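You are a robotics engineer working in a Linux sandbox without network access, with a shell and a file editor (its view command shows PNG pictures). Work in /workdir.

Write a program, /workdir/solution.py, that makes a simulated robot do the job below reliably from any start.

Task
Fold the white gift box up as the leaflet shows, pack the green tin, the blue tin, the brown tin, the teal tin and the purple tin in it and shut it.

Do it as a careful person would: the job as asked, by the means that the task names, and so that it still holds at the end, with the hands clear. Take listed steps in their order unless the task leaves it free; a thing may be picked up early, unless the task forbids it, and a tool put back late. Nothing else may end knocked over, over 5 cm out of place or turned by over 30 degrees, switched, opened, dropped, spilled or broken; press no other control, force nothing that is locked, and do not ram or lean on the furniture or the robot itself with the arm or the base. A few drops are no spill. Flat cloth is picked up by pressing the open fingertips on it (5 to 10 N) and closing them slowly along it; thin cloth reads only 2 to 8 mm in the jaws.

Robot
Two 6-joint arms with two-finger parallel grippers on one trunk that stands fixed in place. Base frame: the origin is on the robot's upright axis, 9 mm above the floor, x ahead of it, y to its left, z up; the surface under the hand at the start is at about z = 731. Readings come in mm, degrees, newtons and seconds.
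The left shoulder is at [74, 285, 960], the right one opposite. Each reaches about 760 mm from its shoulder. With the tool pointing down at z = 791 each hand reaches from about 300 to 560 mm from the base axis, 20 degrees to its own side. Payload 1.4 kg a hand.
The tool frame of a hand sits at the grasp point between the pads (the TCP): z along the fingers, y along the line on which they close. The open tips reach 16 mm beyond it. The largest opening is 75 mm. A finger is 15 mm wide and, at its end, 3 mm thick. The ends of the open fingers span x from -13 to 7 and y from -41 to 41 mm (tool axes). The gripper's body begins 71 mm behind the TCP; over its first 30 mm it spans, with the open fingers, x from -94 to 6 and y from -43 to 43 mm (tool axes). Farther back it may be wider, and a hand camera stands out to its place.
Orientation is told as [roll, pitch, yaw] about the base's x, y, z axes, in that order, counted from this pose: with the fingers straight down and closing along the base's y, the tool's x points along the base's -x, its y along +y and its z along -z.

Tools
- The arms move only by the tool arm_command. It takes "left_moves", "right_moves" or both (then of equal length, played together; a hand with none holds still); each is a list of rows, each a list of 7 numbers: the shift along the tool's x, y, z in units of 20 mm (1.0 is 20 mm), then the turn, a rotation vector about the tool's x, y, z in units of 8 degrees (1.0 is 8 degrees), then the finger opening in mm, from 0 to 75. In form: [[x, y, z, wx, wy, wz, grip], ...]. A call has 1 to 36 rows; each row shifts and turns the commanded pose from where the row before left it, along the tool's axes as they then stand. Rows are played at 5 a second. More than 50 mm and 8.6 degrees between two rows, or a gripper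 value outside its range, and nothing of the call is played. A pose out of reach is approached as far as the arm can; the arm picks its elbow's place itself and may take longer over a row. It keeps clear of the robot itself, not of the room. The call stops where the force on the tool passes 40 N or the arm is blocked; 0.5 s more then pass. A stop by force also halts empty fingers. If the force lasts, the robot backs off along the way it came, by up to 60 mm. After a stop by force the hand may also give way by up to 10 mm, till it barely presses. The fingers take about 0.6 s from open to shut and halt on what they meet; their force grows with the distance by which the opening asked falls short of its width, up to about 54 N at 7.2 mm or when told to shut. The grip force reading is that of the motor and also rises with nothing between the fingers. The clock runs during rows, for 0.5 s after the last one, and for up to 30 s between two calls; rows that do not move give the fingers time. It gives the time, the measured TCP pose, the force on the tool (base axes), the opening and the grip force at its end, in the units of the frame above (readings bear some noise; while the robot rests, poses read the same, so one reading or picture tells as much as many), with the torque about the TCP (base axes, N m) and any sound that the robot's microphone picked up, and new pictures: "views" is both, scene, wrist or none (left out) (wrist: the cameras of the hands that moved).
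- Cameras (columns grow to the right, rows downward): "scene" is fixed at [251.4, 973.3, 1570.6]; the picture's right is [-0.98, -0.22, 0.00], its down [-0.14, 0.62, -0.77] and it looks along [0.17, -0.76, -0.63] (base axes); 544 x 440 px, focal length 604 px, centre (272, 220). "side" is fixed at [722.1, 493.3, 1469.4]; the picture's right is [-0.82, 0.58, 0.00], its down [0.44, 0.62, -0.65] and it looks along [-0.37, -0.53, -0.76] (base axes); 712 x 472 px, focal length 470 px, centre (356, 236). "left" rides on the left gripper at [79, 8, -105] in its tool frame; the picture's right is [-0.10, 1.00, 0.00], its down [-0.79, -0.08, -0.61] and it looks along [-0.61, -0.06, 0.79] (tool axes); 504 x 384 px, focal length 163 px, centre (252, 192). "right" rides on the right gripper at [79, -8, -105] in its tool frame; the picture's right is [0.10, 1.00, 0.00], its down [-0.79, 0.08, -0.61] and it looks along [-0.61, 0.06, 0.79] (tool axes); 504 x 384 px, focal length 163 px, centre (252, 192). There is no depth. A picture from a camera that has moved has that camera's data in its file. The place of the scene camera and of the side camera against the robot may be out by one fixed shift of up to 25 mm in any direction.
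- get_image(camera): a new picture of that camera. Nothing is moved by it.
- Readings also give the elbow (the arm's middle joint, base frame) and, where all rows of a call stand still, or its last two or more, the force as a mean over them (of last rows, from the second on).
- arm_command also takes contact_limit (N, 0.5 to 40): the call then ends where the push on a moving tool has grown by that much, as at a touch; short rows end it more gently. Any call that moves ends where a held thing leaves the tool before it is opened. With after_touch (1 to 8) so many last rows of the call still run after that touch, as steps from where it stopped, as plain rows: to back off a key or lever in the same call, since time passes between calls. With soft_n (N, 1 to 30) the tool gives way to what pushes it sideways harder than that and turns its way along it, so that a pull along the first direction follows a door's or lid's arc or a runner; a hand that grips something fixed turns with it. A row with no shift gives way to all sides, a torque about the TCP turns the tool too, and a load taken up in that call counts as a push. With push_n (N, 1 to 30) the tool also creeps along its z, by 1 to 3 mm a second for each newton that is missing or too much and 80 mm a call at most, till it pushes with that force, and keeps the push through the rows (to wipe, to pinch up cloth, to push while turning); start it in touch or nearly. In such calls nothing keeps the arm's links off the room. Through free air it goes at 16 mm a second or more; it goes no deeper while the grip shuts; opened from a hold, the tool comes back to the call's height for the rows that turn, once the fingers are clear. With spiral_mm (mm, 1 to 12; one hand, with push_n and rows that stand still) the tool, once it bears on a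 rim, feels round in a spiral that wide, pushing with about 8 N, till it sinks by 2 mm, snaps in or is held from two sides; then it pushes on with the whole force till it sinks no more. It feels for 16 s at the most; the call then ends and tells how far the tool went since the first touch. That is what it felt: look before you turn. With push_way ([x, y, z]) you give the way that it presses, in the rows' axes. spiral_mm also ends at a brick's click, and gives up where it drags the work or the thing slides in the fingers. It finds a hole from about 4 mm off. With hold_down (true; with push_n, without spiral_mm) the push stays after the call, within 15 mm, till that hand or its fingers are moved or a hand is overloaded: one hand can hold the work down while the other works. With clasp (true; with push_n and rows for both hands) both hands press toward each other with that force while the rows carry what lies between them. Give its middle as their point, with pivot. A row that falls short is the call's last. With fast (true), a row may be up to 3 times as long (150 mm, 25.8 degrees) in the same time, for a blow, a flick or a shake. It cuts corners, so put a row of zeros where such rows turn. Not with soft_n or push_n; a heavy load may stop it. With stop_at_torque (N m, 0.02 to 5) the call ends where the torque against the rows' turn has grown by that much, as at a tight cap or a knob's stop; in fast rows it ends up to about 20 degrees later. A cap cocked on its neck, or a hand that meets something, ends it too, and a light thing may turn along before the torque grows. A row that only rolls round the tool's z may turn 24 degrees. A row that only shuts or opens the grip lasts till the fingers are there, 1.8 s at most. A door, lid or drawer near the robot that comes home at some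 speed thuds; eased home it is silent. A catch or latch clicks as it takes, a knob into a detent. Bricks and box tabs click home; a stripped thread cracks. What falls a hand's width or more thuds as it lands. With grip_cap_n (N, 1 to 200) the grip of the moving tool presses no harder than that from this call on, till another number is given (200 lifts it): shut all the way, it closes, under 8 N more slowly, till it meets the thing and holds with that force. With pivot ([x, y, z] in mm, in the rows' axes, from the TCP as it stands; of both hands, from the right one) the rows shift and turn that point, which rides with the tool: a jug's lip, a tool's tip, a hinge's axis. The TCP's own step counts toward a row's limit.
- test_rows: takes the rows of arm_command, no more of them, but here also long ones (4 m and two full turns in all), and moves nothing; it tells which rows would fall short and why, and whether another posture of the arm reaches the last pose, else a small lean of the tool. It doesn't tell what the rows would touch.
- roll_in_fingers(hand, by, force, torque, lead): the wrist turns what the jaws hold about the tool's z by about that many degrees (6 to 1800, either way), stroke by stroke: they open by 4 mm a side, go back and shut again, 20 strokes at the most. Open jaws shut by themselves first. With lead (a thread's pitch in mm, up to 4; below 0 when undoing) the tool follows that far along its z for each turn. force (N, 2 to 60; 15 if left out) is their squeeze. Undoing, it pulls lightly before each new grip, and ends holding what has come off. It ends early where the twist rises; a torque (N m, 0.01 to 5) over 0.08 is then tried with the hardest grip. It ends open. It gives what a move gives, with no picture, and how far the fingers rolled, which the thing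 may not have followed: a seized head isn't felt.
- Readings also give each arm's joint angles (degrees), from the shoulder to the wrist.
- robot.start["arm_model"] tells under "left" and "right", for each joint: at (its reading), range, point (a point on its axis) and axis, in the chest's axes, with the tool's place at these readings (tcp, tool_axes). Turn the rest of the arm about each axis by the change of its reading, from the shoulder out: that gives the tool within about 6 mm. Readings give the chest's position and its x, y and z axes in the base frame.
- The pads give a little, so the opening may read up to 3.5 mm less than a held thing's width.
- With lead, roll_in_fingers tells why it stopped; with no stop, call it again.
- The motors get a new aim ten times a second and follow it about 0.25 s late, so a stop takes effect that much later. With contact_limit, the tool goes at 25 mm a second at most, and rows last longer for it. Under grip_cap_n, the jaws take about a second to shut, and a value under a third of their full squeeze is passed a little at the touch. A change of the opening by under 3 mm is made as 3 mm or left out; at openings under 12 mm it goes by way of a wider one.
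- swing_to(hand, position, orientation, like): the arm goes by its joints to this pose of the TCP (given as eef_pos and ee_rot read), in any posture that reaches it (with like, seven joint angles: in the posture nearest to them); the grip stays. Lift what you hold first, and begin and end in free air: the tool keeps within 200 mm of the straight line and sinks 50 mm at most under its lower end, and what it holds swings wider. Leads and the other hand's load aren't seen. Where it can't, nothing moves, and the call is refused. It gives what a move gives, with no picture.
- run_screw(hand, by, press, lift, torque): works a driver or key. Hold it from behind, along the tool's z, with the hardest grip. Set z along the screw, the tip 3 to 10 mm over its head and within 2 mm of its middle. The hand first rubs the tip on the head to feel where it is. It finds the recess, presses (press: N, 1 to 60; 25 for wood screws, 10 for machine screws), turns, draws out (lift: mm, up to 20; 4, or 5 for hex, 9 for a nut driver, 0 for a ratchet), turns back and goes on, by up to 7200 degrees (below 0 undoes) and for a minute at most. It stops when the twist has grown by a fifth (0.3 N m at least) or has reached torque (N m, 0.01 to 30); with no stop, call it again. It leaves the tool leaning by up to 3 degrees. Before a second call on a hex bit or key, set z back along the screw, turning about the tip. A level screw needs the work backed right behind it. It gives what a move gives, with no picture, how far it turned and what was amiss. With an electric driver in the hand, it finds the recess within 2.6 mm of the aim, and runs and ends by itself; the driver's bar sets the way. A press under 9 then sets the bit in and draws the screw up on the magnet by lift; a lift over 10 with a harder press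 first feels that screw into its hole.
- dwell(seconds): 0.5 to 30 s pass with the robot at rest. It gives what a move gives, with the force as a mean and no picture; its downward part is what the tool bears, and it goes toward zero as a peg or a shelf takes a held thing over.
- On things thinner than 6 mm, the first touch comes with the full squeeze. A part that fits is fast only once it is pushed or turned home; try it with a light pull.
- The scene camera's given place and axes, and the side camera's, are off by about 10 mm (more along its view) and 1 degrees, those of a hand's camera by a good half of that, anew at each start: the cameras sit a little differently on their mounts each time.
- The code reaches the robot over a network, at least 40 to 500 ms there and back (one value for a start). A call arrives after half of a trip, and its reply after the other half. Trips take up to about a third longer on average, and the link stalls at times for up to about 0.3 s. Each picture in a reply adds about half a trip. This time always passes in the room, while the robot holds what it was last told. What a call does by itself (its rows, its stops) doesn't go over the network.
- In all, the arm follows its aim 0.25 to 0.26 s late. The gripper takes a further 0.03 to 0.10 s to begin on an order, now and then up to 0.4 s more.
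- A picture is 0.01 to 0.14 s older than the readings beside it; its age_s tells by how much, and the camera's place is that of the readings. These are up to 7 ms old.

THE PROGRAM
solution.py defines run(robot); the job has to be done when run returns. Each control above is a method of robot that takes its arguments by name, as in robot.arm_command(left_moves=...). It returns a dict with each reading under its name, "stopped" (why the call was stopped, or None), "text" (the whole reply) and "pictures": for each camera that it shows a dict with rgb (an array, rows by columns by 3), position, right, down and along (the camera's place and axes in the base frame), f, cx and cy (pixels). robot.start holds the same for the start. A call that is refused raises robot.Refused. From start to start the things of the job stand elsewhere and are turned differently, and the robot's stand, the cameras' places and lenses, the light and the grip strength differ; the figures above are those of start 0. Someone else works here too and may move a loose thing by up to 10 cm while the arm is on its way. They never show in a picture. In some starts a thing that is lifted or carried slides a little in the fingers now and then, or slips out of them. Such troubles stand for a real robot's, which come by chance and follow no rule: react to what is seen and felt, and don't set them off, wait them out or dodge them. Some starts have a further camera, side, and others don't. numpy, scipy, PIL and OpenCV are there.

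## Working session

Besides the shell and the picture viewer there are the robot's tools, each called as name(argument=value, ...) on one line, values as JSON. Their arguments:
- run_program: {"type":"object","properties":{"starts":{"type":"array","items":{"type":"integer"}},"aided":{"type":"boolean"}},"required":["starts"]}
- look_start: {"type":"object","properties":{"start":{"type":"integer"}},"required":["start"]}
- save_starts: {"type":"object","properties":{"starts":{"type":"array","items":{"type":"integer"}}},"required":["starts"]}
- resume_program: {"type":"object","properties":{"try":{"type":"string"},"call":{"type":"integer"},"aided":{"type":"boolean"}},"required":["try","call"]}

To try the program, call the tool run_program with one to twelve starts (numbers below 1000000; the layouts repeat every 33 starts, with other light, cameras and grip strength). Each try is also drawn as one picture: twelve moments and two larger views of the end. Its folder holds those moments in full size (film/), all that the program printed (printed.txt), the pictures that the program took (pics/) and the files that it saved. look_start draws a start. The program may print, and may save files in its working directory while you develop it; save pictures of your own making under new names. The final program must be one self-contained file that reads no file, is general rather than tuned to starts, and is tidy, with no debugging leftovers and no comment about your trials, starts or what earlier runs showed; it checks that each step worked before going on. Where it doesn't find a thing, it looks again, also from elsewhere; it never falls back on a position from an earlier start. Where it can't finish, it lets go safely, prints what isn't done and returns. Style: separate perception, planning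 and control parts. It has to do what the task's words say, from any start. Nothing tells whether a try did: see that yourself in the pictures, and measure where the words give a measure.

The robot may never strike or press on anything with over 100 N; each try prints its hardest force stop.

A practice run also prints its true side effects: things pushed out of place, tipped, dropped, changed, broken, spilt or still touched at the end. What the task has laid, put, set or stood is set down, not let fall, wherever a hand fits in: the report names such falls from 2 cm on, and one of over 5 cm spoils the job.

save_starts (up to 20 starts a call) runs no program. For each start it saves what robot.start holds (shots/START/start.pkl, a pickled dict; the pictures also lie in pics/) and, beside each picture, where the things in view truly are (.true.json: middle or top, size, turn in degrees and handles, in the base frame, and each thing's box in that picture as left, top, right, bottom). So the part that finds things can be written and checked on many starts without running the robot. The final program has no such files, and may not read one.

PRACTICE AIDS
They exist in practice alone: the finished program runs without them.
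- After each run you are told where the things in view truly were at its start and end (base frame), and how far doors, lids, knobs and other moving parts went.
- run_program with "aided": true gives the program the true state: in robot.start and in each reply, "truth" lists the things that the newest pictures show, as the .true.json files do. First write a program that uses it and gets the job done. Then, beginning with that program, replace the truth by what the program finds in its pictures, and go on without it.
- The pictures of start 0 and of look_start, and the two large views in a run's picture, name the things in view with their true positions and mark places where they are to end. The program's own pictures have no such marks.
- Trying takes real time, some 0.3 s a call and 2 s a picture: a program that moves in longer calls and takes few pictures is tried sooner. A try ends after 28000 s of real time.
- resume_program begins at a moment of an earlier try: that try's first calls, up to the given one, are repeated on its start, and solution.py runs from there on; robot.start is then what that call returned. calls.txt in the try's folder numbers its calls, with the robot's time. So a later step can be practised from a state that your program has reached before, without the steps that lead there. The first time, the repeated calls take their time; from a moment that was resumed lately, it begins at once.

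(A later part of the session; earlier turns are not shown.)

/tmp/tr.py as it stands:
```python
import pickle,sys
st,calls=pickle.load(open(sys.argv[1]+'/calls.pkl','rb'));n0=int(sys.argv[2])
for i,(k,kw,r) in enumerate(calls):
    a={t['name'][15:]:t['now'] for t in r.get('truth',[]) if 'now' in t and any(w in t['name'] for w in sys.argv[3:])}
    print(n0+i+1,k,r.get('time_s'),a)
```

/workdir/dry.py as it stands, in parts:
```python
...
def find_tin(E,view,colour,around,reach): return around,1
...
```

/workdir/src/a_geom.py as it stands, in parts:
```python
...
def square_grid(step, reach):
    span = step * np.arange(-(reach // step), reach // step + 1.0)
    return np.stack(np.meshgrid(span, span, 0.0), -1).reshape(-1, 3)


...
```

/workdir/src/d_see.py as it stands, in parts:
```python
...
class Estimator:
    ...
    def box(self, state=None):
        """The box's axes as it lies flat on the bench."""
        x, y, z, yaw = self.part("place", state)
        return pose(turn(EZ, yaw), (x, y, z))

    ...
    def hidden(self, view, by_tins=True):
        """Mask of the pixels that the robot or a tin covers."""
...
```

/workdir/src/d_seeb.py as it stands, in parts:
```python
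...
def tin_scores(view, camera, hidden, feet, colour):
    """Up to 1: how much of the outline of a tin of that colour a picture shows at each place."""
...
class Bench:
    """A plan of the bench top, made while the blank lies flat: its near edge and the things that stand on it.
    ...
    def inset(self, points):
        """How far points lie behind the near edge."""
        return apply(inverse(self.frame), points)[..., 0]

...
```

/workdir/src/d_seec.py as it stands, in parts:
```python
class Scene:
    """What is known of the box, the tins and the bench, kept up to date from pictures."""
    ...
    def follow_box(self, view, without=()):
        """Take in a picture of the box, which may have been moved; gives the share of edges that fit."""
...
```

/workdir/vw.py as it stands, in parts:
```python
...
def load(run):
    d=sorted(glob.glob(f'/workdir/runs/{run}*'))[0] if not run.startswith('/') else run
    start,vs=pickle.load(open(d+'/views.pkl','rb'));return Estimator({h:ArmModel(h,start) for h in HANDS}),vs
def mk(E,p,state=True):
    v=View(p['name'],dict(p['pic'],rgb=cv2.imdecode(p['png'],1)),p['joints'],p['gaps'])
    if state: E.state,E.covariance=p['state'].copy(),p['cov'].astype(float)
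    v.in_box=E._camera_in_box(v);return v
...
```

```bash
cd /workdir && cat src/e_tsteps.py src/f_ctl.py
```

```text
# The order of the folds, and where the box and the tins have to be for them.

class Step:
    """One fold: its strokes, the angles that it should leave (the first must reach `least`), the angles to try
    when reading them, a place (x, y, yaw) of the box that suits the arms, and the step that prepares for it."""

    def __init__(self, label, strokes, leaves, least, scans, suits, needs=None):
        self.label, self.strokes, self.leaves, self.least = label, strokes, leaves, least
        self.scans, self.suits, self.needs, self.clicks = scans, suits, needs, 0

    def done(self, angles, clicks):
        return angles[next(iter(self.leaves))] >= self.least and clicks >= self.clicks


def scan(name, first, last, step=2):
    return [{name: angle} for angle in np.arange(first, last, step)]


def lid_scan(backs, lids):
    return [dict(back=back, lid=slope - back) for back in backs for slope in np.arange(0, 186, 1.5)
            if lids[0] <= slope - back <= lids[1]]


def folding_steps():
    tray, lid, wings, last = (400, 70, 8), (400, 130, 5), (400, 20, 42), (400, 30, 0)
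    ears = ("front ear+", "front ear-", "back ear+", "back ear-")
    standing, locked = lid_scan(range(0, 71, 5), (0, 45)), {name: 90 for name in (*OPPOSITE, *ears[:2])}
    fronts = [dict(front=front, rim=rim, inner=inner) for front, rim, inner in
              [(90, 82, 98), *product(range(0, 76, 5), (0, 25, 50), (0, 35, 70))]]
    steps = []

    def add(*details):
        steps.append(Step(*details))
        return steps[-1]

    def add_side(name, loosening):
        return add(f"raising {name}", partial(raise_side, name), {name: 80}, 73, [scan(name, 0, 100)], tray, loosening)

    first = add("loosening side+", partial(loosen_side, "side+"), {"side+": 12, "side-": 1}, 6,
                [scan("side+", 0, 40), scan("side-", 0, 60)], tray)
    second = add("loosening side-", partial(loosen_side, "side-"), {"side-": 12, "side+": 60}, 6,
                 [scan("side+", 0, 90), scan("side-", 0, 40)], tray, add_side("side+", first))
    add_side("side+", first)
    add_side("side-", second)
    for name in ears:
        add(f"folding {name}", partial(fold_ear, name), {name: 82}, 55, [scan(name, -12, 120, 3)], tray)
    loosening = add("loosening the front wall", loosen_front, {"front": 10}, 5, [scan("front", 0, 30, 1)], tray)
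    raising = add("raising the front wall", raise_front, dict(front=54, rim=35, inner=3), 38, [fronts], tray, loosening)
    rolling = add("rolling the front wall over", roll_front, {**fronts[0], **locked}, 82, [fronts], tray, raising)
    add("pressing the tabs home", press_rim, {**fronts[0], **locked}, 82, [fronts], tray, rolling).clicks = 2
    loosening = add("loosening the lid", loosen_lid, {"lid": 10}, 4, [scan("lid", 0, 30, 1)], lid)
    raising = add("raising the back wall", raise_back, {"back": 42, "lid": 20}, 22, [standing], lid, loosening)
    for name in ("wing+", "wing-"):
        add(f"folding {name}", partial(fold_wing, name), {name: 93, "back": 35, "lid": 20}, 78,
            [standing, scan(name, -12, 130, 3), standing], wings, raising)
    add("folding the flap", fold_flap, {"flap": 65, "back": 33, "lid": 20}, 42,
        [standing, scan("flap", -12, 110, 3), standing], last)
    add("shutting the lid", shut_lid, {"lid": 91, "back": 89, "flap": 88, "wing+": 90, "wing-": 90}, 84,
        [lid_scan(range(29, 90, 5), (10, 94))], last)
    return steps


def plan_step(planner, step):
    """The strokes of the working hand and of the helping one, if any, and their cost."""
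    lid = apply(planner.box, np.vstack([PANELS["wing-"].outline, PANELS["flap"].outline]))
    if planner.angles["back"] < 20 and lid[:, 0].min() < Planner.TRUNK[0][1][0] + 10:
        raise OutOfReach("the lid lies under the robot's chest")
    options, *helping = step.strokes(planner.angles)
    return planner.best_pair(options, *helping) if helping else planner.best_alone(options)


def step_cost(planner, step):
    with suppress(OutOfReach):
        return plan_step(planner, step)[2]
    return 14.0


def box_body(edges, angles):
    """Points all over the box, in its own axes."""
    frames = panel_frames(angles)
    rims = [apply(frame, edges.points[edges.panel == index][::4]) for index, frame in enumerate(frames.values())]
    return np.vstack(rims + [apply(frames[name], PANELS[name].outline.mean(0) + square_grid(50, 50)) for name in ("floor", "lid")])


def placed(places, points):
    """Points of the box at each of several places (x, y, z, yaw)."""
    ahead, left = heading(places[:, 3:]), heading(places[:, 3:] + 90)
    return places[:, None, :3] + points[:, :1] * ahead + points[:, 1:2] * left + points[:, 2:] * EZ


def better_place(scene, steps):
    """A place of the box where these steps can be made, above all the first. Gives its pose,
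    the tins that are in the way, and the points that they have to keep clear of."""
    estimator, bench, colours = scene.estimator, scene.bench, list(scene.loose)
    here, angles = estimator.part("place"), estimator.angles()
    places = here + np.array(list(product(range(-180, 181, 20), range(-300, 301, 25), [0], range(-72, 73, 8))))
    unsuited = (((places[:, [0, 1, 3]] - steps[0].suits) / (60, 110, 17)) ** 2).sum(1)
    places, unsuited = places[unsuited < 9], unsuited[unsuited < 9]
    body = box_body(estimator.edges, angles)
    fingers = vec(0, -205 if angles["front"] < 45 else -135, 0) + np.outer((-45, 0, 45), EX)

    def gaps(at, points):
        points = placed(at, points)
        room = np.minimum(bench.room(points), block_distance(points, *Planner.TRUNK[0]) - 10).min(1)
        return np.column_stack([room] + [np.linalg.norm(points - scene.loose[colour], axis=-1).min(1) - TIN_RADIUS
                                         for colour in colours])

    shares = np.linspace(0, 1, 7)
    on_the_way = np.min([gaps(here + share * (places - here), body) for share in shares[1:]], 0)
    blocked = on_the_way < np.minimum(10, gaps(here[None], body) - 3)
    blocked[:, 1:] |= gaps(places, fingers)[:, 1:] < 10
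    on_bench = bench.inset(placed(places, square_grid(85, 85))).min(1) > 0
    effort = 0.8 * blocked[:, 1:].sum(1) + np.linalg.norm((places - here) / (300, 300, 1, 120), axis=1)
    order, best = np.where(on_bench & ~blocked[:, 0], unsuited + 1.5 * effort, np.inf), (np.inf, None)
    for tried in range(40):
        index = order.argmin()
        if np.isinf(order[index]) or best[0] < 0.8 + 0.2 * tried:
            break
        box, bent, total = pose(turn(EZ, places[index, 3]), places[index, :3]), angles, effort[index]
        moved = list(compress(colours, blocked[index, 1:]))
        for step, weight in zip(steps, [3] + [2 if len(steps) <= 4 else 0.5] * len(steps)):
            if total < best[0]:
                total += weight * max(0, step_cost(Planner(scene, moved, box, bent), step) - EASY)
                bent = {**bent, **step.leaves}
        if total < best[0]:
            with suppress(OutOfReach):
                total += max(0, box_move(Planner(scene, moved), box)[2] - EASY)
                best = min(best, (total, index))
        order += 2 * np.exp(-(((places - places[index]) / (30, 50, 1, 11)) ** 2).sum(1))
        order[index] = np.inf
    if best[1] is None:
        raise OutOfReach("there is no better place for the box")
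    goal = places[best[1]]
    swept = np.vstack([*placed(here + np.outer(shares, goal - here), body), *placed(goal[None], fingers)])
    return pose(turn(EZ, goal[3]), goal[:3]), list(compress(colours, blocked[best[1], 1:])), swept


def box_move(planner, goal):
    """The strokes of one hand, or of both, that bring the box to a pose, and their cost."""
    slide = inverse(planner.box) @ goal
    if planner.angles["front"] < 82:
        return planner.best_pair(*slide_blank(slide))
    return planner.best_alone(carry_tray(slide))


def tin_parking(scene, colour, swept, near):
    """A stroke that sets a tin down on a free spot near a point, clear of the swept points."""
    bench, planner = scene.bench, Planner(scene, [colour])
    spots = apply(bench.frame, square_grid(20, 600))
    spots = spots[(bench.inset(spots) > 40) & (bench.room(spots) > 42) & (spots[:, 0] > 220)]
    spots = spots[np.argsort(np.linalg.norm(spots - near, axis=1))]
    to_box = inverse(planner.box)
    for points, room in ((swept * (1, 1, 0), 60), (np.reshape(scene.tins(), (-1, 3)) * (1, 1, 0), 72)):
        spots = spots[np.linalg.norm(spots[:, None] * (1, 1, 0) - points, axis=-1).min(1) > room]
    while len(spots):
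        choices = planner.rank(carry_tin(*apply(to_box, [scene.loose[colour], spots[0]]), planner.angles["side+"] > 45), keep=1)
        if choices and choices[0].cost < FAIR:
            return choices[0]
        spots = spots[np.linalg.norm(spots - spots[0], axis=1) > 50]
    raise OutOfReach(f"there is nowhere to put the {colour} tin")


def tin_drag(scene, colour):
    """A stroke that draws a tin toward the robot over bare bench."""
    planner, start, options = Planner(scene, [colour]), scene.loose[colour], []
    hindrances = np.vstack([planner.tins, np.c_[apply(planner.box, square_grid(48, 96)), np.full(25, 15)]])
    for direction, length in product(range(105, 256, 15), (40, 80, 130)):
        shift = length * heading(direction)
        way = start + np.outer(np.linspace(0, 1, 9), shift)
        room = np.minimum(scene.bench.room(way), sphere_gaps(way[:, None], vec(0), hindrances))
        if room.min() > min(TIN_RADIUS + 8, room[0] - 3):
            gain = np.subtract(*[min(np.linalg.norm((end - arm.base)[:2]) for arm in planner.arms.values()) for end in way[[0, -1]]])
            options += drag_tin(apply(inverse(planner.box), start), shift @ planner.box[:3, :3], (130 - gain) / 60)
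    return planner.best(options)


def tin_packing(scene, colour):
    """A stroke that sets a tin on one of the five spots of the floor, or None."""
    planner = Planner(scene, [colour])
    spots = [spot for spot in TIN_SPOTS if all(np.linalg.norm(spot - taken) > 55 for taken in scene.packed.values())]
    start = apply(inverse(planner.box), scene.loose[colour])
    choices = planner.rank([option for spot in spots for option in carry_tin(start, spot, True)], keep=1)
    return min((choice for choice in choices if choice.cost < FAIR), default=None,
               key=lambda choice: choice.cost + (choice.goal[0] + choice.goal[1] / 2) / 150)


def lookouts(planner, target, spots):
    """Options that put the fingertips on one of these spots (base axes, the first preferred)
    with a point in clear view of the hand's camera."""
    options, to_box = [], inverse(planner.box)
    for spot in spots:
        sight = target - spot
        facing, pitch = azimuth(sight), np.clip(azimuth((120 - sight[2], np.hypot(*sight[:2]) + 80)) - 25, 0, 30)
        poses = attitudes(facing * vec(1, 0.7, 0.3), pitch * vec(1, 0.5, 0),
                          cost=lambda f, p, _: abs(f - facing) / 80 + (pitch - p) / 40)
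        options.append(Option([Mark(apply(to_box, spot), TIPS, OPEN, swing=to_box[:3, :3])], poses, (),
                              np.linalg.norm(spot - spots[0]) / 150))
    return options


def resting_place(planner, hand, eyes, others):
    """Where a hand waits: aside, with the box in view, and hiding little of it from the fixed cameras."""
    side = 1 if hand == "left" else -1
    spots = [vec(x, side * y + 20, planner.box[2, 3] + height) for height in (240, 330)
             for x, y in [*product((330, 270, 390), (390, 460, 310)), (200, 560), (130, 580)]]
    corners = np.vstack([apply(planner.box @ frame, PANELS[name].outline) for name, frame in panel_frames(planner.angles).items()])

    def cost(choice):
        centres, radii = planner.arms[hand].hull(choice.tools[-1], OPEN)
        return choice.cost + 12 * np.mean([behind_spheres(unit(corners - eye), centres - eye, radii) for eye in eyes])

    choices = planner.rank(lookouts(planner, apply(planner.box, (0, 15 + 75 * side, 0)), spots), [hand], others, keep=2)
    if not choices:
        raise Trouble(f"the {hand} hand has nowhere to wait")
    return min(choices, key=cost)


TIN_SPOTS = [vec(x, y + 2, CARD) for x, y in ((0, 0), *product((-45, 45), (-45, 45)))]
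EASY, FAIR = 2.2, 3.2

# ---------------------------------------------------------------------------
# Control
# ---------------------------------------------------------------------------

class Rig:
    """Turns aims into rows, making up for the arms' errors, friction and softness."""

    def __init__(self, robot):
        self.robot, self.reply, self.clicks = robot, robot.start, 0
        self.arms = {name: ArmModel(name, robot.start) for name in HANDS}
        self.estimator = Estimator(self.arms)
        self.commanded = {name: tool_reading(self.reply, name) for name in HANDS}
        self.lag = {name: np.zeros(6) for name in HANDS}
        self.trim = {name: np.zeros(6) for name in HANDS}
        self.aim = {name: Aim(self.tool(name), self.gap(name)) for name in HANDS}
        self.wanted = {name: self.joints(name) for name in HANDS}

    def load(self, name):
        """Torques (N m) that bear on the joints, from how far they trail their commands."""
        read, commanded = self.arms[name].solve(np.array([tool_reading(self.reply, name), self.commanded[name]]))[0]
        return ArmModel.STIFFNESS * (read - commanded)

    def joints(self, name):
        return self.arms[name].solve(tool_reading(self.reply, name))[0] + ArmModel.FLEX * self.load(name)

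    def tool(self, name):
        return self.estimator.tool(name, self.joints(name))

    def gap(self, name):
        return self.reply[name + "_finger_gap"]

    def force(self, name):
        """The force on the fingertips that best explains the load on the joints."""
        arm, weights = self.arms[name], 1 / (ArmModel.FRICTION * ArmModel.STIFFNESS)
        rates = arm.levers(self.joints(name))[0]
        return np.linalg.lstsq(rates * weights[:, None], self.load(name) * weights, rcond=None)[0]

    def view(self, camera):
        pictures = self.reply.get("pictures") or {}
        if camera not in pictures:
            pictures = self.robot.get_image(camera=camera)["pictures"]
        return View(camera, pictures[camera], {name: self.joints(name) for name in HANDS},
                    {name: self.gap(name) for name in HANDS})

    def _command_for(self, name, aim):
        arm, joints = self.arms[name], self.estimator.readings_for(name, aim.tool)
        travel = joints - self.wanted[name]
        self.wanted[name] = joints
        self.lag[name] = np.clip(self.lag[name] + travel / 0.3, -1, 1)
        self.trim[name] *= np.exp(-np.abs(travel).max() / 10)
        return arm.chain(joints + arm.FRICTION * self.lag[name] + self.trim[name]
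                         + arm.give(joints, aim.force, aim.torque))[0]

    def _send(self, orders):
        """Play orders, each a commanded pose and an opening for each moving hand. Gives those that a stop left over."""
        moves, poses, before = {}, dict(self.commanded), {name: self.joints(name) for name in orders[0]}
        for order in orders:
            for name, (there, gap) in order.items():
                here, poses[name] = poses[name], there
                row = [*apply(inverse(here), there[:3, 3]) / 20, *rotation_between(here, there) / 8, gap]
                moves.setdefault(name + "_moves", []).append([float(value) for value in row])
        verdict = self.robot.test_rows(**moves)["text"]
        if "would fall short" in verdict:
            raise self._broken_off(verdict)
        self.reply, self.commanded = self.robot.arm_command(**moves), poses
        self.clicks += self.reply["text"].count("click")
        for name, joints in before.items():
            self.estimator.arm_moved(name, np.abs(self.joints(name) - joints).max())
        if not self.reply["stopped"]:
            return []
        idle = {name: (self.commanded[name], self.aim[name].opening()) for name in HANDS}
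        self.commanded = {name: tool_reading(self.reply, name) for name in HANDS}
        row = re.search(r"row (\d+)", self.reply["stopped"])
        return [{**idle, **order} for order in orders[min(int(row[1]) if row else 36, len(orders)) - 1:]]

    def _broken_off(self, reason):
        """Take the hands' present state as their aims."""
        self.aim = {name: Aim(self.tool(name), self.gap(name), self.force(name), shut=self.gap(name) < CARD)
                    for name in HANDS}
        self.trim = {name: np.zeros(6) for name in HANDS}
        return Trouble(reason)

    @staticmethod
    def _eased(poses, order, millimetres):
        """Orders that lead from these poses to an order in small enough steps."""
        count = max(steps_between(poses[name], goal, millimetres, 8.4) for name, (goal, _) in order.items())
        return [{name: (blend(poses[name], goal, k / count), gap) for name, (goal, gap) in order.items()}
                for k in range(1, count + 1)]

    def play(self, paths, holding=False):
        """Lead each hand through its aims. Card that slides between the fingers is reported
        as a lost load, which only counts when `holding`."""
        orders, poses = [], dict(self.commanded)
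        for leg in range(max(map(len, paths.values()))):
            ends = {name: path[min(leg, len(path) - 1)] for name, path in paths.items()}
            count = max(max(steps_between(self.aim[name].tool, end.tool, end.stride, 7.5),
                            int(np.ceil(abs(end.gap - self.aim[name].gap) / end.stride))) for name, end in ends.items())
            for k in range(1, count + 1):
                aims = {name: self.aim[name].toward(end, k / count) for name, end in ends.items()}
                order = {name: (self._command_for(name, aim), aim.opening()) for name, aim in aims.items()}
                orders += self._eased(poses, order, 48)
                poses.update({name: goal for name, (goal, _) in order.items()})
            self.aim.update(ends)
        stops = 0
        while orders:
            rest, orders = self._send(orders[:36]), orders[36:]
            if rest:
                stops += 1
                if holding or stops > 6 or "held thing" not in self.reply["stopped"]:
                    raise self._broken_off(self.reply["stopped"])
                orders = self._eased(self.commanded, rest[0], 20) + [{**rest[0], **order} for order in rest[1:] + orders]

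    def wait(self, seconds):
        self.reply = self.robot.dwell(seconds=seconds)

    def miss(self, name):
        return apply(self.aim[name].tool, (0, 0, FINGER_END)) - apply(self.tool(name), (0, 0, FINGER_END))

    def settle(self, name, tolerance=1.5, tries=3):
        """Take out what friction has left between a free hand and its aim."""
        for _ in range(tries):
            if np.linalg.norm(self.miss(name)) < tolerance:
                return
            self.trim[name] += 0.7 * np.clip(self.wanted[name] - self.joints(name), -2, 2)
            self.play({name: [self.aim[name]]})
```

```bash
cd /workdir && cat src/g_job.py; cat dry.py ed.py
```

```text
class Job:
    """Makes the strokes one after another and checks what each has done."""

    ATTEMPTS, ZEALS = 4, (1, 1.15, 1, 0.85, 1.3, 1.1, 1)

    def __init__(self, robot):
        self.rig, self.cameras = Rig(robot), list(robot.start["pictures"])
        self.eyes = [vec(*picture["position"]) for name, picture in robot.start["pictures"].items() if name not in HANDS]
        self.estimator = self.rig.estimator
        self.scene, self.steps = Scene(self.estimator), folding_steps()
        self.engaged, self.tried, self.setbacks, self.doing = [], [], {}, "looking for the box"

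    def run(self):
        self.survey()
        for step in self.steps[:-1]:
            self.fold(step)
        self.pack()
        self.fold(self.steps[-1])

    # Looking

    def planner(self):
        return Planner(self.scene)

    def look(self, cameras, without=()):
        views = [self.rig.view(camera) for camera in cameras]
        for view in views:
            self.scene.follow_box(view, without)
        return views

    def survey(self):
        for facing in (0, 35, -35):
            if facing:
                self.rig.play({hand: [Aim(tool_at(apply(self.rig.tool(hand), TIPS), attitude(facing, 15), TIPS), OPEN)]
                               for hand in HANDS[:1]})
            views = [self.rig.view(camera) for camera in self.cameras]
            if self.scene.find_blank(views):
                break
        else:
            raise Trouble("the box is nowhere to be seen")
        self.scene.survey(views)
        for along in ((190, -200), (40, -340)):
            for hand, offset in zip(HANDS, along):
                self.look_over(hand, apply(self.estimator.box(), offset * EY))
            self.scene.survey([self.rig.view(hand) for hand in HANDS])
        self.rest(*HANDS)
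        self.scene.survey([self.rig.view(camera) for camera in self.cameras])

    def look_over(self, hand, point):
        """Bring a hand's camera to where it sees across the bench past a point."""
        across, planner = self.scene.bench.frame[:3, 0], self.planner()
        spots = [point + (x, y, height) for height, x, y in product((210, 290), (-30, 30, -90), (0, -70, 70, -140))]
        self.go_to(planner.best(lookouts(planner, point + 190 * across, spots), [hand], self.others()))

    def check(self, step, views):
        """Read off the pictures which angles a step has left."""
        views = views + self.look(self.cameras, step.scans[0][0])
        for trials in step.scans:
            self.scene.read_angles(views, trials)
        for view in views[-len(self.cameras):]:
            self.scene.follow_box(view)
        self.scene.follow_tins(views[-len(self.cameras):])

    # Moving

    def others(self):
        planner = self.planner()
        return {other_hand(hand): planner.spheres(hand, self.rig.commanded[hand], self.rig.tool(hand)) for hand in HANDS}

    def go_to(self, choice):
        hand, aim = choice.hand, choice.hover.aim(choice.attitude).placed(self.estimator.box())
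        now = self.rig.aim[hand]
        if steps_between(now.tool, aim.tool, 20, 6) > 1:
            way = self.planner().way(hand, now.tool, aim.tool, max(aim.gap, now.gap), self.others()[hand])
            self.rig.play({hand: [Aim(tool, aim.gap) for tool in way[2::3]] + [aim]})

    def rest(self, *hands):
        for hand in hands:
            self.go_to(resting_place(self.planner(), hand, self.eyes, self.others()))

    def approach(self, choice, without=()):
        """Go to where a stroke begins and make sure that the box is still where it was planned for."""
        before = self.estimator.box()
        self.go_to(choice)
        view = self.look([choice.hand], without)[0]
        if steps_between(before, self.estimator.box(), 25, 8) > 1:
            raise Trouble("the box has moved")
        return view

    def follow(self, choice, helper=None, partner=None, holding=False):
        """Lead a hand through its marks. A helper braces against its push; a partner moves along with it."""
        rig, paths = self.rig, {}
        movers, braced = [choice] + [partner] * bool(partner), helper and rig.aim[helper.hand]
        self.engaged += movers
        self.tried = [(mover.hand, mover.tools[0]) for mover in movers]
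        for marks in zip(*[[mover.hover] + mover.marks for mover in movers]):
            for mover, mark in zip(movers, marks):
                paths.setdefault(mover.hand, []).append(mark.aim(mover.attitude).placed(self.estimator.box()))
            mark, aim = marks[0], paths[choice.hand][-1]
            if helper:
                push = aim.force * (1, 1, 0)
                paths.setdefault(helper.hand, []).append(
                    Aim(braced.tool, braced.gap, braced.force - push / 2 if mark.support else -push))
            if mark.then:
                rig.play(paths, holding)
                paths = {}
            if mark.then == "settle":
                rig.settle(choice.hand)
            elif mark.then == "feel":
                for mover, mark in zip(movers, marks):
                    self.feel(mover, mark)
            elif mark.then == "gripped":
                if rig.gap(choice.hand) < aim.opening() + 0.8:
                    raise Trouble("there is nothing between the fingers")
            elif mark.then:
                rig.wait(mark.then)
        if paths:
            rig.play(paths)

    def feel(self, choice, mark):
        """Correct the height by fingertips that bear on the bench, going lower if they don't yet."""
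        for _ in range(2):
            if self.estimator.feel(choice.hand, self.rig.joints(choice.hand), mark.spot, mark.point[2]) > -3:
                return
            self.rig.play({choice.hand: [mark.aim(choice.attitude).placed(self.estimator.box())]})

    def let_go(self, choice):
        """Take the load off a hand where it is, then draw it away."""
        hand, rig = choice.hand, self.rig
        aim, tool = rig.aim[hand], rig.tool(hand)
        gap = min(OPEN, rig.gap(hand) + 16) if rig.gap(hand) > aim.opening() + 0.8 or 0 < aim.gap < 15 else aim.gap
        away = self.estimator.box()[:3, :3] @ choice.away if choice.away else -70 * tool[:3, 2]
        self.engaged = [other for other in self.engaged if other is not choice]
        rig.play({hand: [aim.toward(Aim(tool, aim.gap, shut=aim.shut), share) for share in (0.4, 0.8, 1)]
                  + [Aim(tool, gap, stride=8), Aim(pose(None, away) @ tool, gap, stride=15)]})

    def clear_hands(self, *first):
        hands = list(first)
        for choice in self.engaged[::-1]:
            self.let_go(choice)
            hands.append(choice.hand)
        self.rest(*dict.fromkeys(hands + list(HANDS)))

    def perform(self, choice, **how):
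        self.follow(choice, **how)
        self.engaged = [other for other in self.engaged if other is how.get("helper")]

    # Folding

    def fold(self, step):
        """Try a step till it holds, each time in another way and with another push."""
        for zeal in (*self.ZEALS, None):
            if self.done(step):
                return
            if step.needs:
                self.fold(step.needs)
            self.doing, self.scene.setbacks, views = step.label, self.setbacks.setdefault(step, []), []
            if zeal is None:
                raise Trouble("the fold doesn't hold")
            try:
                self.make_room(step)
                views = self.make_strokes(step, zeal)
            except Trouble as trouble:
                print(f"{step.label}: {trouble}")
            self.estimator.expect_shift(4, 2)
            self.clear_hands()
            self.check(step, views)
            if not self.done(step):
                self.setbacks[step] += self.tried

    def done(self, step):
        return step.done(self.estimator.angles(), self.rig.clicks)

    def make_strokes(self, step, zeal):
        """Gives the picture that the working hand takes of its fold."""
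        choice, helper, _ = plan_step(self.planner(), step)
        if hasattr(choice, "y"):
            choice.marks = choice.script(helper.y - choice.y)
        choice.marks = [mark.but(force=mark.force * (zeal, zeal, 1)) for mark in choice.marks]
        if helper:
            self.approach(helper)
            self.follow(helper)
        if step.strokes is shut_lid:
            self.expect(helper.marks[-1].angles, 6)
        self.approach(choice)
        self.perform(choice, helper=helper)
        self.expect(step.leaves, 6)
        views = self.look([choice.hand], step.scans[0][0])
        self.rest(choice.hand)
        return views

    def expect(self, angles, spread):
        for name, angle in angles.items():
            self.estimator.expect_angle(name, angle, spread)

    def has_room(self, steps):
        """Whether the first of these steps can be made here, and with it those that work on the same part."""
        together = {loosen_front: 3, raise_front: 2, loosen_lid: 2}.get(steps[0].strokes, 1)
        angles = accumulate([step.leaves for step in steps], lambda bent, more: {**bent, **more}, initial=self.estimator.angles())
        return all(step_cost(Planner(self.scene, angles=bent), step) < FAIR for step, bent in zip(steps[:together], angles))

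    def make_room(self, step):
        """Where a step is hard to make, move the box, and first the tins that are in its way."""
        alike = [later for later in self.steps[self.steps.index(step):] if later.suits == step.suits]
        if self.has_room(alike):
            return
        goal, colours, swept = better_place(self.scene, alike)
        for colour in colours:
            self.move_tin(colour, lambda: tin_parking(self.scene, colour, swept, self.scene.loose[colour]))
        for moves in range(4):
            near = steps_between(self.estimator.box(), goal, 9, 3)
            if near == 1 or moves and near < 4 and self.has_room(alike):
                return
            choice, partner, _ = box_move(self.planner(), goal)
            for mover in filter(None, (choice, partner)):
                self.approach(mover)
            self.perform(choice, partner=partner)
            self.estimator.expect_shift(10, 4, goal)
            self.clear_hands(choice.hand)
            self.look(self.cameras)

    # Packing

    def move_tin(self, colour, plan):
        """Make a planned stroke on a tin once the hand's camera has seen it where the plan has it."""
        for _ in range(self.ATTEMPTS):
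            choice = plan()
            self.rest(other_hand(choice.hand))
            view, expected = self.approach(choice), self.scene.loose[colour]
            place, score = find_tin(self.estimator, view, colour, expected, 130)
            if score < 0.5:
                break
            self.scene.loose[colour] = place
            if np.linalg.norm(place - expected) < 15:
                box = self.estimator.box()
                choice.marks = choice.script(apply(inverse(box), place))
                self.perform(choice, holding=True)
                self.scene.loose[colour] = apply(box, choice.goal)
                return choice
        raise Trouble(f"the {colour} tin isn't where it was")

    def pack(self):
        scene = self.scene
        for _ in range(5 * self.ATTEMPTS):
            if len(scene.packed) == len(TIN_HUES):
                return self.clear_hands()
            box = self.estimator.box()
            colour = min(scene.loose, key=lambda name: np.linalg.norm(scene.loose[name] - apply(box, (-40, -150, 0))))
            self.doing = f"packing the {colour} tin"
            try:
                if tin_packing(scene, colour):
                    scene.packed[colour] = self.move_tin(colour, partial(tin_packing, scene, colour)).goal
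                    del scene.loose[colour]
                else:
                    self.move_tin(colour, partial(tin_drag, scene, colour))
            except Trouble as trouble:
                print(f"{self.doing}: {trouble}")
                self.clear_hands()
                scene.follow_tins(self.look(self.cameras))
        raise Trouble("it can't be got into the box")


def run(robot):
    job = Job(robot)
    try:
        job.run()
    except (Trouble, robot.Refused) as trouble:
        print(f"Not done from {job.doing} on: {trouble}")
exec(open('/workdir/dev.py').read())
import traceback
class Fake:
    Refused=RuntimeError
    def __init__(s,n):
        s.start=pickle.load(open(f'/workdir/shots/{n}/start.pkl','rb'));s.n=s.rows=0
        s.r={k:v for k,v in s.start.items() if k!='pictures'};s.r.update(text='time_s',stopped=None)
    def arm_command(s,**kw):
        s.r=dict(s.r);s.n+=1;s.rows+=len(kw.get('left_moves') or kw.get('right_moves'))
        for h in HANDS:
            T=tool_reading(s.r,h)
            for row in kw.get(h+'_moves',[]):
                assert np.linalg.norm(row[:3])<=2.5 and np.linalg.norm(row[3:6])<=8.6/8 and 0<=row[6]<=75
                T=T@twist(np.r_[np.multiply(row[:3],20),np.multiply(row[3:6],8)]);s.r[h+'_finger_gap']={0:1,44:49}.get(row[6],row[6])
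            s.r[h+'_eef_pos']=T[:3,3];s.r[h+'_ee_rot']=Rotation.from_matrix(T[:3,:3]@np.diag([-1.,1,-1])).as_euler('xyz',degrees=True)
        return s.r
    def test_rows(s,**k): return dict(text='time_s')
    def dwell(s,**k): return s.r
def fpr(c):
    e=Rotation.from_matrix(c.marks[-1].swing@c.attitude@np.diag([-1.,1,-1])).as_euler('ZXY',degrees=True);return f'{c.hand[0]}({e[0]:.0f},{-e[2]:.0f},{e[1]:.0f})'
def tight(c): return ''.join(f' {k}={v:.0f}' for k,v in c.least.items() if v<1)
class Dry(Job):
    def __init__(s,n):
        super().__init__(Fake(n));W=pickle.load(open(f'/workdir/data/W{n}.pkl','rb'));B=Bench.__new__(Bench);B.frame=W['frame'];B.distances=W['distances'].astype('f4')
        E=s.estimator;b=W['box'];E.reset(E.blocks['place'],[*b[:3,3],azimuth(b[:3,0])],[1,1,1,1]);s.scene.bench=B;s.scene.loose=dict(zip(TIN_HUES,W['tins']));s.scene.follow_tins=lambda v:0;s.out=[];s.pics=0;s.rig.tool=lambda h:s.rig.aim[h].tool
    def survey(s):
        for along in ((190,-200),(40,-340)):
            for hand,offset in zip(HANDS,along): s.look_over(hand,apply(s.estimator.box(),offset*EY))
        s.rest(*HANDS)
    def feel(s,*a): pass
    def make_strokes(s,step,z): r=super().make_strokes(step,z);s.rig.clicks+=step.clicks;return r
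    def look(s,cams,without=()): s.pics+=len(cams);return [None]*len(cams)
    def check(s,step,views): s.pics+=4
    def make_room(s,step):
        b=s.estimator.box();super().make_room(step)
        if not np.allclose(b,s.estimator.box()): s.out.append(f"[{step.label.split()[0][:3]} {next(iter(step.leaves))}>{s.estimator.part('place')[[0,1,3]].round().astype(int)}]")
    def follow(s,c,*a,**k):
        if hasattr(c,'goal') and not any(np.allclose(c.goal,x) for x in TIN_SPOTS): s.out.append(('drag' if c.marks[0].gap<70 else 'park')+f"{apply(s.estimator.box(),c.goal)[:2].round().astype(int)}")
        if min(c.least.values())<-1: s.out.append(f'<{s.doing} {fpr(c)}{tight(c)}>')
        super().follow(c,*a,**k)
def find_tin(E,view,colour,around,reach): return around,1
if __name__=='__main__':
  for n in map(int,sys.argv[1:]):
    t=time.time();j=Dry(n);j.ATTEMPTS=2;j.ZEALS=(1,1);pr=print;print=lambda x:j.out.append('!'+x) if '!'+x not in j.out else 0
    try: j.run();r='OK'
    except Trouble as e: r=f'FAIL {j.doing}: {e} @'+'>'.join(f.name for f in traceback.extract_tb(e.__traceback__)[2:])
    except Exception: r=traceback.format_exc()[-500:]
    print=pr;print(n,r,f'{time.time()-t:.0f}s',*j.out,flush=True)
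    pickle.dump((j.estimator.state,j.scene.loose,j.scene.packed),open(f'/tmp/end{n}.pkl','wb'))
import glob,re
def _find(old):
    fs=[f for f in glob.glob('/workdir/src/*.py') if old in open(f).read()]
    assert len(fs)==1 and open(fs[0]).read().count(old)==1,(old,fs)
    return fs[0],open(fs[0]).read()
def sub(old,new):
    f,s=_find(old);open(f,'w').write(s.replace(old,new))
def redef(head,new):
    """replace the def/class that begins with head (incl. indentation) by new"""
    f,s=_find('\n'+head);a=s.index('\n'+head)+1;ind=len(head)-len(head.lstrip())
    m=re.compile(r'\n\n+ {0,%d}\S'%ind).search(s,a);b=m.start() if m else len(s.rstrip('\n'))
    open(f,'w').write(s[:a]+new.strip('\n')+s[b:] if new else s[:a].rstrip('\n')+s[b:])
```

View /workdir/runs/075_start5/film.png

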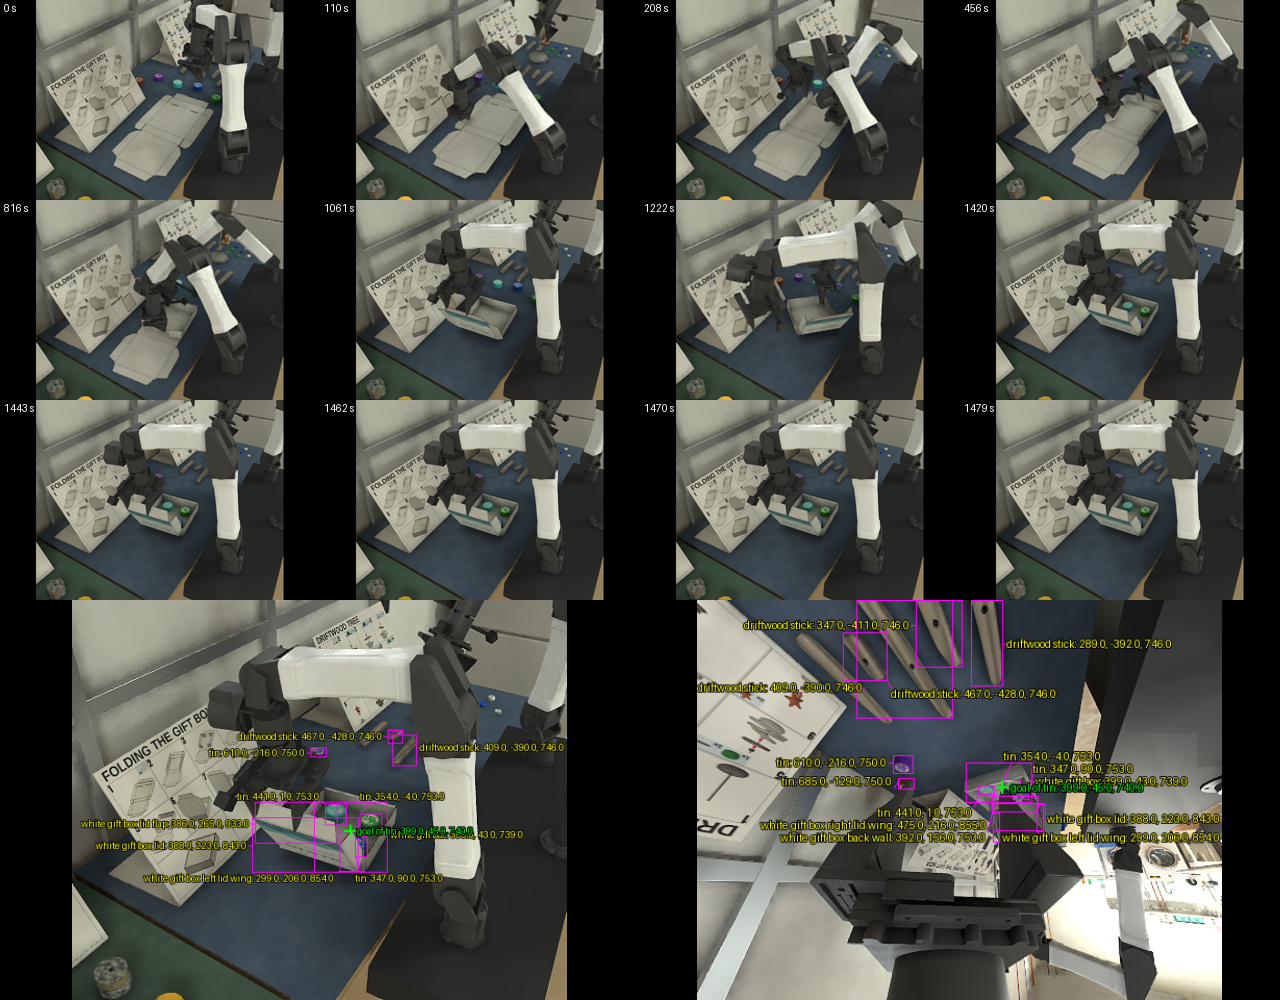

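```bash
cd /workdir && cat vw.py dev.py tr.py ts.py; ls runs | tail -15; ls runs/075_start5 | head -30
```

```text
exec(open('/workdir/dev.py').read())
def load(run):
    d=sorted(glob.glob(f'/workdir/runs/{run}*'))[0] if not run.startswith('/') else run
    start,vs=pickle.load(open(d+'/views.pkl','rb'));return Estimator({h:ArmModel(h,start) for h in HANDS}),vs
def mk(E,p,state=True):
    v=View(p['name'],dict(p['pic'],rgb=cv2.imdecode(p['png'],1)),p['joints'],p['gaps'])
    if state: E.state,E.covariance=p['state'].copy(),p['cov'].astype(float)
    v.in_box=E._camera_in_box(v);return v
def draw(E,v,angles=None,size=420,names=None,pad=25):
    a={**E.angles(),**(angles or {})};o=E._outline(v,E.hidden(v),v.in_box,a.values());F=panel_frames(a)
    P=v.project(apply(inverse(v.in_box),np.vstack([apply(F[n],PANELS[n].outline) for n in names or PANELS])));H,W=v.grey.shape
    lo=np.clip(P.min(0)-pad,0,(W-20,H-20)).astype(int);hi=np.clip(P.max(0)+pad,lo+19,(W,H)).astype(int);k=size/(hi-lo).max()
    I=cv2.resize(v.rgb[lo[1]:hi[1],lo[0]:hi[0],::-1],None,fx=k,fy=k,interpolation=cv2.INTER_CUBIC)
    for p,c in zip(o.pixels,o.on_card): cv2.circle(I,tuple(int(round(x)) for x in (p-lo+.5)*k-.5),0 if size<400 else 1,(255,100,0) if c else (0,255,0),-1)
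    return I
if __name__=='__main__' and len(sys.argv)>2:
    E,vs=load(sys.argv[1]);a,b=map(int,sys.argv[2:4]);ims=[];names=sys.argv[4].split(',') if len(sys.argv)>4 else None
    for p in vs:
        if a<=p['n']<=b:
            v=mk(E,p);q=vs[min(p['k']+1,len(vs)-1)]
            for k,x in p['ang'].items(): E.expect_angle(k,x,2)
            S=Scene(E);S.loose,S.packed=p['loose'],p['packed'];ql=S.follow_box(v);I=draw(E,v,names=names);cv2.putText(I,f"{p['n']} {p['name']} {ql:.2f}",(3,14),0,.5,(0,255,255));ims.append(I)
    grid(ims,min(3,len(ims)))
import pickle,sys,glob,json,time
for f in sorted(glob.glob('/workdir/src/*.py')): exec(compile(open(f).read(),f,'exec'))
np.set_printoptions(suppress=True,precision=1,linewidth=200)
def draw_last(E,k=2):
    v,hid,o,fits=E.last
    I=cv2.resize(v.rgb[...,::-1],None,fx=k,fy=k,interpolation=cv2.INTER_CUBIC)
    for p,f,c in zip(o.pixels,fits,o.on_card):
        cv2.circle(I,tuple(int(round(x)) for x in (p+.5)*k-.5),1,((255,200,0) if c else (0,255,0)) if f else ((255,0,255) if c else (0,0,255)),-1)
    return I
def grid(ims,cols,out='/workdir/v/m.png'):
    h=max(i.shape[0] for i in ims);w=max(i.shape[1] for i in ims)
    W=np.zeros((h*-(-len(ims)//cols),w*cols,3),np.uint8)
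    for k,i in enumerate(ims): W[k//cols*h:k//cols*h+i.shape[0],k%cols*w:k%cols*w+i.shape[1]]=i
    cv2.imwrite(out,W)
def draw_hull(pic,arms,tools,gaps,k=1.5):
    I=cv2.resize(np.asarray(pic['rgb'])[...,::-1],None,fx=k,fy=k);I=(255*(I/255.)**.6).astype(np.uint8);C=inverse(camera_pose(pic))
    for h in tools:
        c,r=arms[h].hull(tools[h],gaps[h]);c=apply(C,c)
        for p,rr in list(zip(c,r))[28:]:
            if p[2]>50: cv2.circle(I,(int(k*(pic['cx']+pic['f']*p[0]/p[2])),int(k*(pic['cy']+pic['f']*p[1]/p[2]))),int(k*pic['f']*rr/p[2]),(0,255,0) if h=='left' else (0,0,255),1)
    return I
exec(open('/workdir/dev.py').read())
h=open('/workdir/exp/harness.py').read();exec(h[:h.index('class Spy')])
d=sorted(glob.glob(f'/workdir/runs/{sys.argv[1]}*'))[0];C=pickle.load(open(d+'/calls.pkl','rb'));a,b=map(int,sys.argv[2:4]);ang={};shown={};B=np.eye(4);bt=''
for n,k,kw,r in C:
    for t in r.get('truth',[]):
        if t['name']=='white gift box': B=pose(turn(EZ,t['yaw']),[*t['centre'][:2],t['foot_top_z'][0]]) if t['tilt']<3 else B;bt=f0([*t['centre'],t['yaw'],t['tilt']])
        elif 'now' in t and t['name'][15:] in TN: ang[TN[t['name'][15:]]]=t['now']
    ch={k:v for k,v in ang.items() if abs(v-shown.get(k,0))>1.5};shown.update(ch)
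    if a<=n<=b and k!='get_image':
        print(n,k[:3],len(kw.get('left_moves') or kw.get('right_moves') or []),*[f"{x[0]}{f0(apply(inverse(B)@tool_reading(r,x),TIPS))}F{f0(B[:3,:3].T@r[x+'_contact_force'])}g{r[x+'_finger_gap']:.0f}" for x in HANDS if x+'_moves' in kw],bt,*[f'{k}={v:.0f}' for k,v in ch.items()])
import pickle,sys,glob
h=open('/workdir/exp/harness.py').read();exec(h[h.index('TN='):h.index('def f0')])
C=pickle.load(open(sorted(glob.glob(f'/workdir/runs/{sys.argv[1]}*'))[0]+'/calls.pkl','rb'));a,b=map(int,sys.argv[2:4])
for name in sys.argv[4:]:
    last=-9;o=[]
    for n,k,kw,r in C:
        for t in r.get('truth',[]):
            if a<=n<=b and TN.get(t['name'][15:])==name and abs(t['now']-last)>.9: last=t['now'];o.append(f"{n}:{last:.0f}")
    print(name,*o)
067_start2
067_start5
068_start1
068_start2
068_start5
069_start2
070_start1
070_start2
070_start5
071_start2
071_start5
072_start2
073_start2
074_start2
075_start5
10.ck
11.ck
12.ck
13.ck
14.ck
15.ck
16.ck
17.ck
18.ck
calls.pkl
calls.txt
film
film.png
pics
printed.txt
solution.py
views.pkl
```

```bash
cd /workdir && cat > t_tsc.py <<'EOF'
exec(open('/workdir/vw.py').read().split("if __name__")[0])
for run in sys.argv[1:]:
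    E,vs=load(run);d=sorted(glob.glob(f'/workdir/runs/{run}*'))[0]
    ck=pickle.load(open(sorted(glob.glob(d+'/*.ck'))[0],'rb'));B=Bench.__new__(Bench);B.frame=ck['frame'];B.distances=ck['dist'].astype('f4')
    n=int(d.split('start')[1])%33
    first=[p for p in vs if len(p['loose'])==5 and len(p['tins'])==5]
    p=first[min(6,len(first)-1)];T=np.array(p['tins']);true={c:T[np.linalg.norm((T-x)[:,:2],axis=1).argmin()]-(0,0,13) for c,x in p['loose'].items()}
    print(run,{c:(x[:2]-true[c][:2]).round() for c,x in p['loose'].items()})
    R={}
    for p in vs[16::3]:
        if p['packed']: break
        v=mk(E,p);S=Scene(E);S.loose=p['loose'];q=S.follow_box(v)
        cam,hid=E.box()@v.in_box,E.hidden(v,False)
        for c,x in true.items():
            pl,sc=find_tin(E,v,c,x,16)
            feet=x+square_grid(5,135);ok=(B.inset(feet)>20)&(np.linalg.norm(feet[:,None]-np.array(list(true.values())),axis=-1).min(1)>42)
            s=tin_scores(v,cam,hid,feet[ok],c)
            R.setdefault((c,v.name),[]).append((sc,s.max(),np.linalg.norm((pl-x)[:2])))
    for c in true:
        print(' ',c,*[f"{k[1]}: {np.mean(r[:,0]>.5):.0%} med{np.median(r[r[:,0]>.3,0]) if (r[:,0]>.3).any() else 0:.2f} false{r[:,1].max():.2f} e{np.median(r[r[:,0]>.5,2]) if (r[:,0]>.5).any() else 0:.0f} |" for k,r in ((k,np.array(r)) for k,r in sorted(R.items())) if k[0]==c])
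EOF
export OMP_NUM_THREADS=1; (python3 t_tsc.py 071_start5 > /tmp/a.txt &  python3 t_tsc.py 068_start1 071_start2 > /tmp/b.txt; wait); cat /tmp/a.txt /tmp/b.txt
```

```text
071_start5 {'purple': array([12., -2.]), 'teal': array([13., -2.]), 'blue': array([12., -2.]), 'brown': array([13., -0.]), 'green': array([10., -3.])}
  purple left: 41% med0.80 false0.56 e6 | right: 86% med0.86 false0.43 e5 | scene: 60% med0.55 false0.21 e8 | side: 67% med0.62 false0.23 e9 |
  teal left: 51% med0.86 false0.55 e4 | right: 90% med0.88 false0.45 e4 | scene: 100% med0.84 false0.57 e10 | side: 100% med0.90 false0.51 e4 |
  blue left: 26% med0.72 false0.58 e5 | right: 90% med0.85 false0.45 e4 | scene: 100% med0.82 false0.40 e3 | side: 20% med0.31 false0.41 e6 |
  brown left: 10% med0.48 false0.31 e4 | right: 41% med0.89 false0.42 e4 | scene: 0% med0.00 false0.19 e0 | side: 0% med0.00 false0.26 e0 |
  green left: 26% med0.72 false0.37 e6 | right: 76% med0.88 false0.31 e2 | scene: 20% med0.87 false0.39 e4 | side: 0% med0.00 false0.01 e0 |
068_start1 {'green': array([-1.,  1.]), 'brown': array([-3.,  4.]), 'purple': array([-4.,  3.]), 'teal': array([-2.,  3.]), 'blue': array([-2.,  4.])}
  green left: 17% med0.61 false0.40 e8 | right: 60% med0.94 false0.34 e7 | scene: 100% med0.67 false0.38 e6 | side: 100% med0.91 false0.34 e10 |
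  brown left: 25% med0.83 false0.43 e14 | right: 53% med0.93 false0.29 e9 | scene: 100% med0.96 false0.34 e11 | side: 100% med0.85 false0.36 e13 |
  purple left: 17% med0.48 false0.30 e16 | right: 33% med0.83 false0.39 e14 | scene: 50% med0.70 false0.31 e5 | side: 0% med0.00 false0.15 e0 |
  teal left: 33% med0.68 false0.46 e7 | right: 67% med0.64 false0.38 e8 | scene: 100% med0.70 false0.39 e7 | side: 100% med0.75 false0.57 e8 |
  blue left: 25% med0.74 false0.55 e18 | right: 33% med0.81 false0.37 e14 | scene: 100% med0.58 false0.47 e16 | side: 100% med0.78 false0.38 e11 |
071_start2 {'brown': array([ 5., -1.]), 'green': array([ 8., -3.]), 'blue': array([ 5., -1.]), 'purple': array([2., 2.]), 'teal': array([14., -7.])}
  brown left: 56% med0.67 false0.47 e6 | right: 43% med0.95 false0.40 e1 | scene: 0% med0.00 false0.35 e0 | side: 0% med0.00 false0.23 e0 |
  green left: 44% med0.62 false0.44 e12 | right: 43% med0.90 false0.42 e4 | scene: 100% med0.82 false0.40 e4 | side: 100% med0.56 false0.29 e4 |
  blue left: 33% med0.59 false0.39 e4 | right: 43% med0.84 false0.28 e4 | scene: 100% med0.70 false0.40 e3 | side: 100% med0.76 false0.34 e5 |
  purple left: 11% med0.58 false0.41 e0 | right: 14% med0.46 false0.41 e5 | scene: 0% med0.00 false0.15 e0 | side: 100% med0.87 false0.43 e3 |
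  teal left: 0% med0.34 false0.29 e0 | right: 14% med0.47 false0.35 e6 | scene: 0% med0.00 false0.19 e0 | side: 0% med0.49 false0.24 e0 |
```

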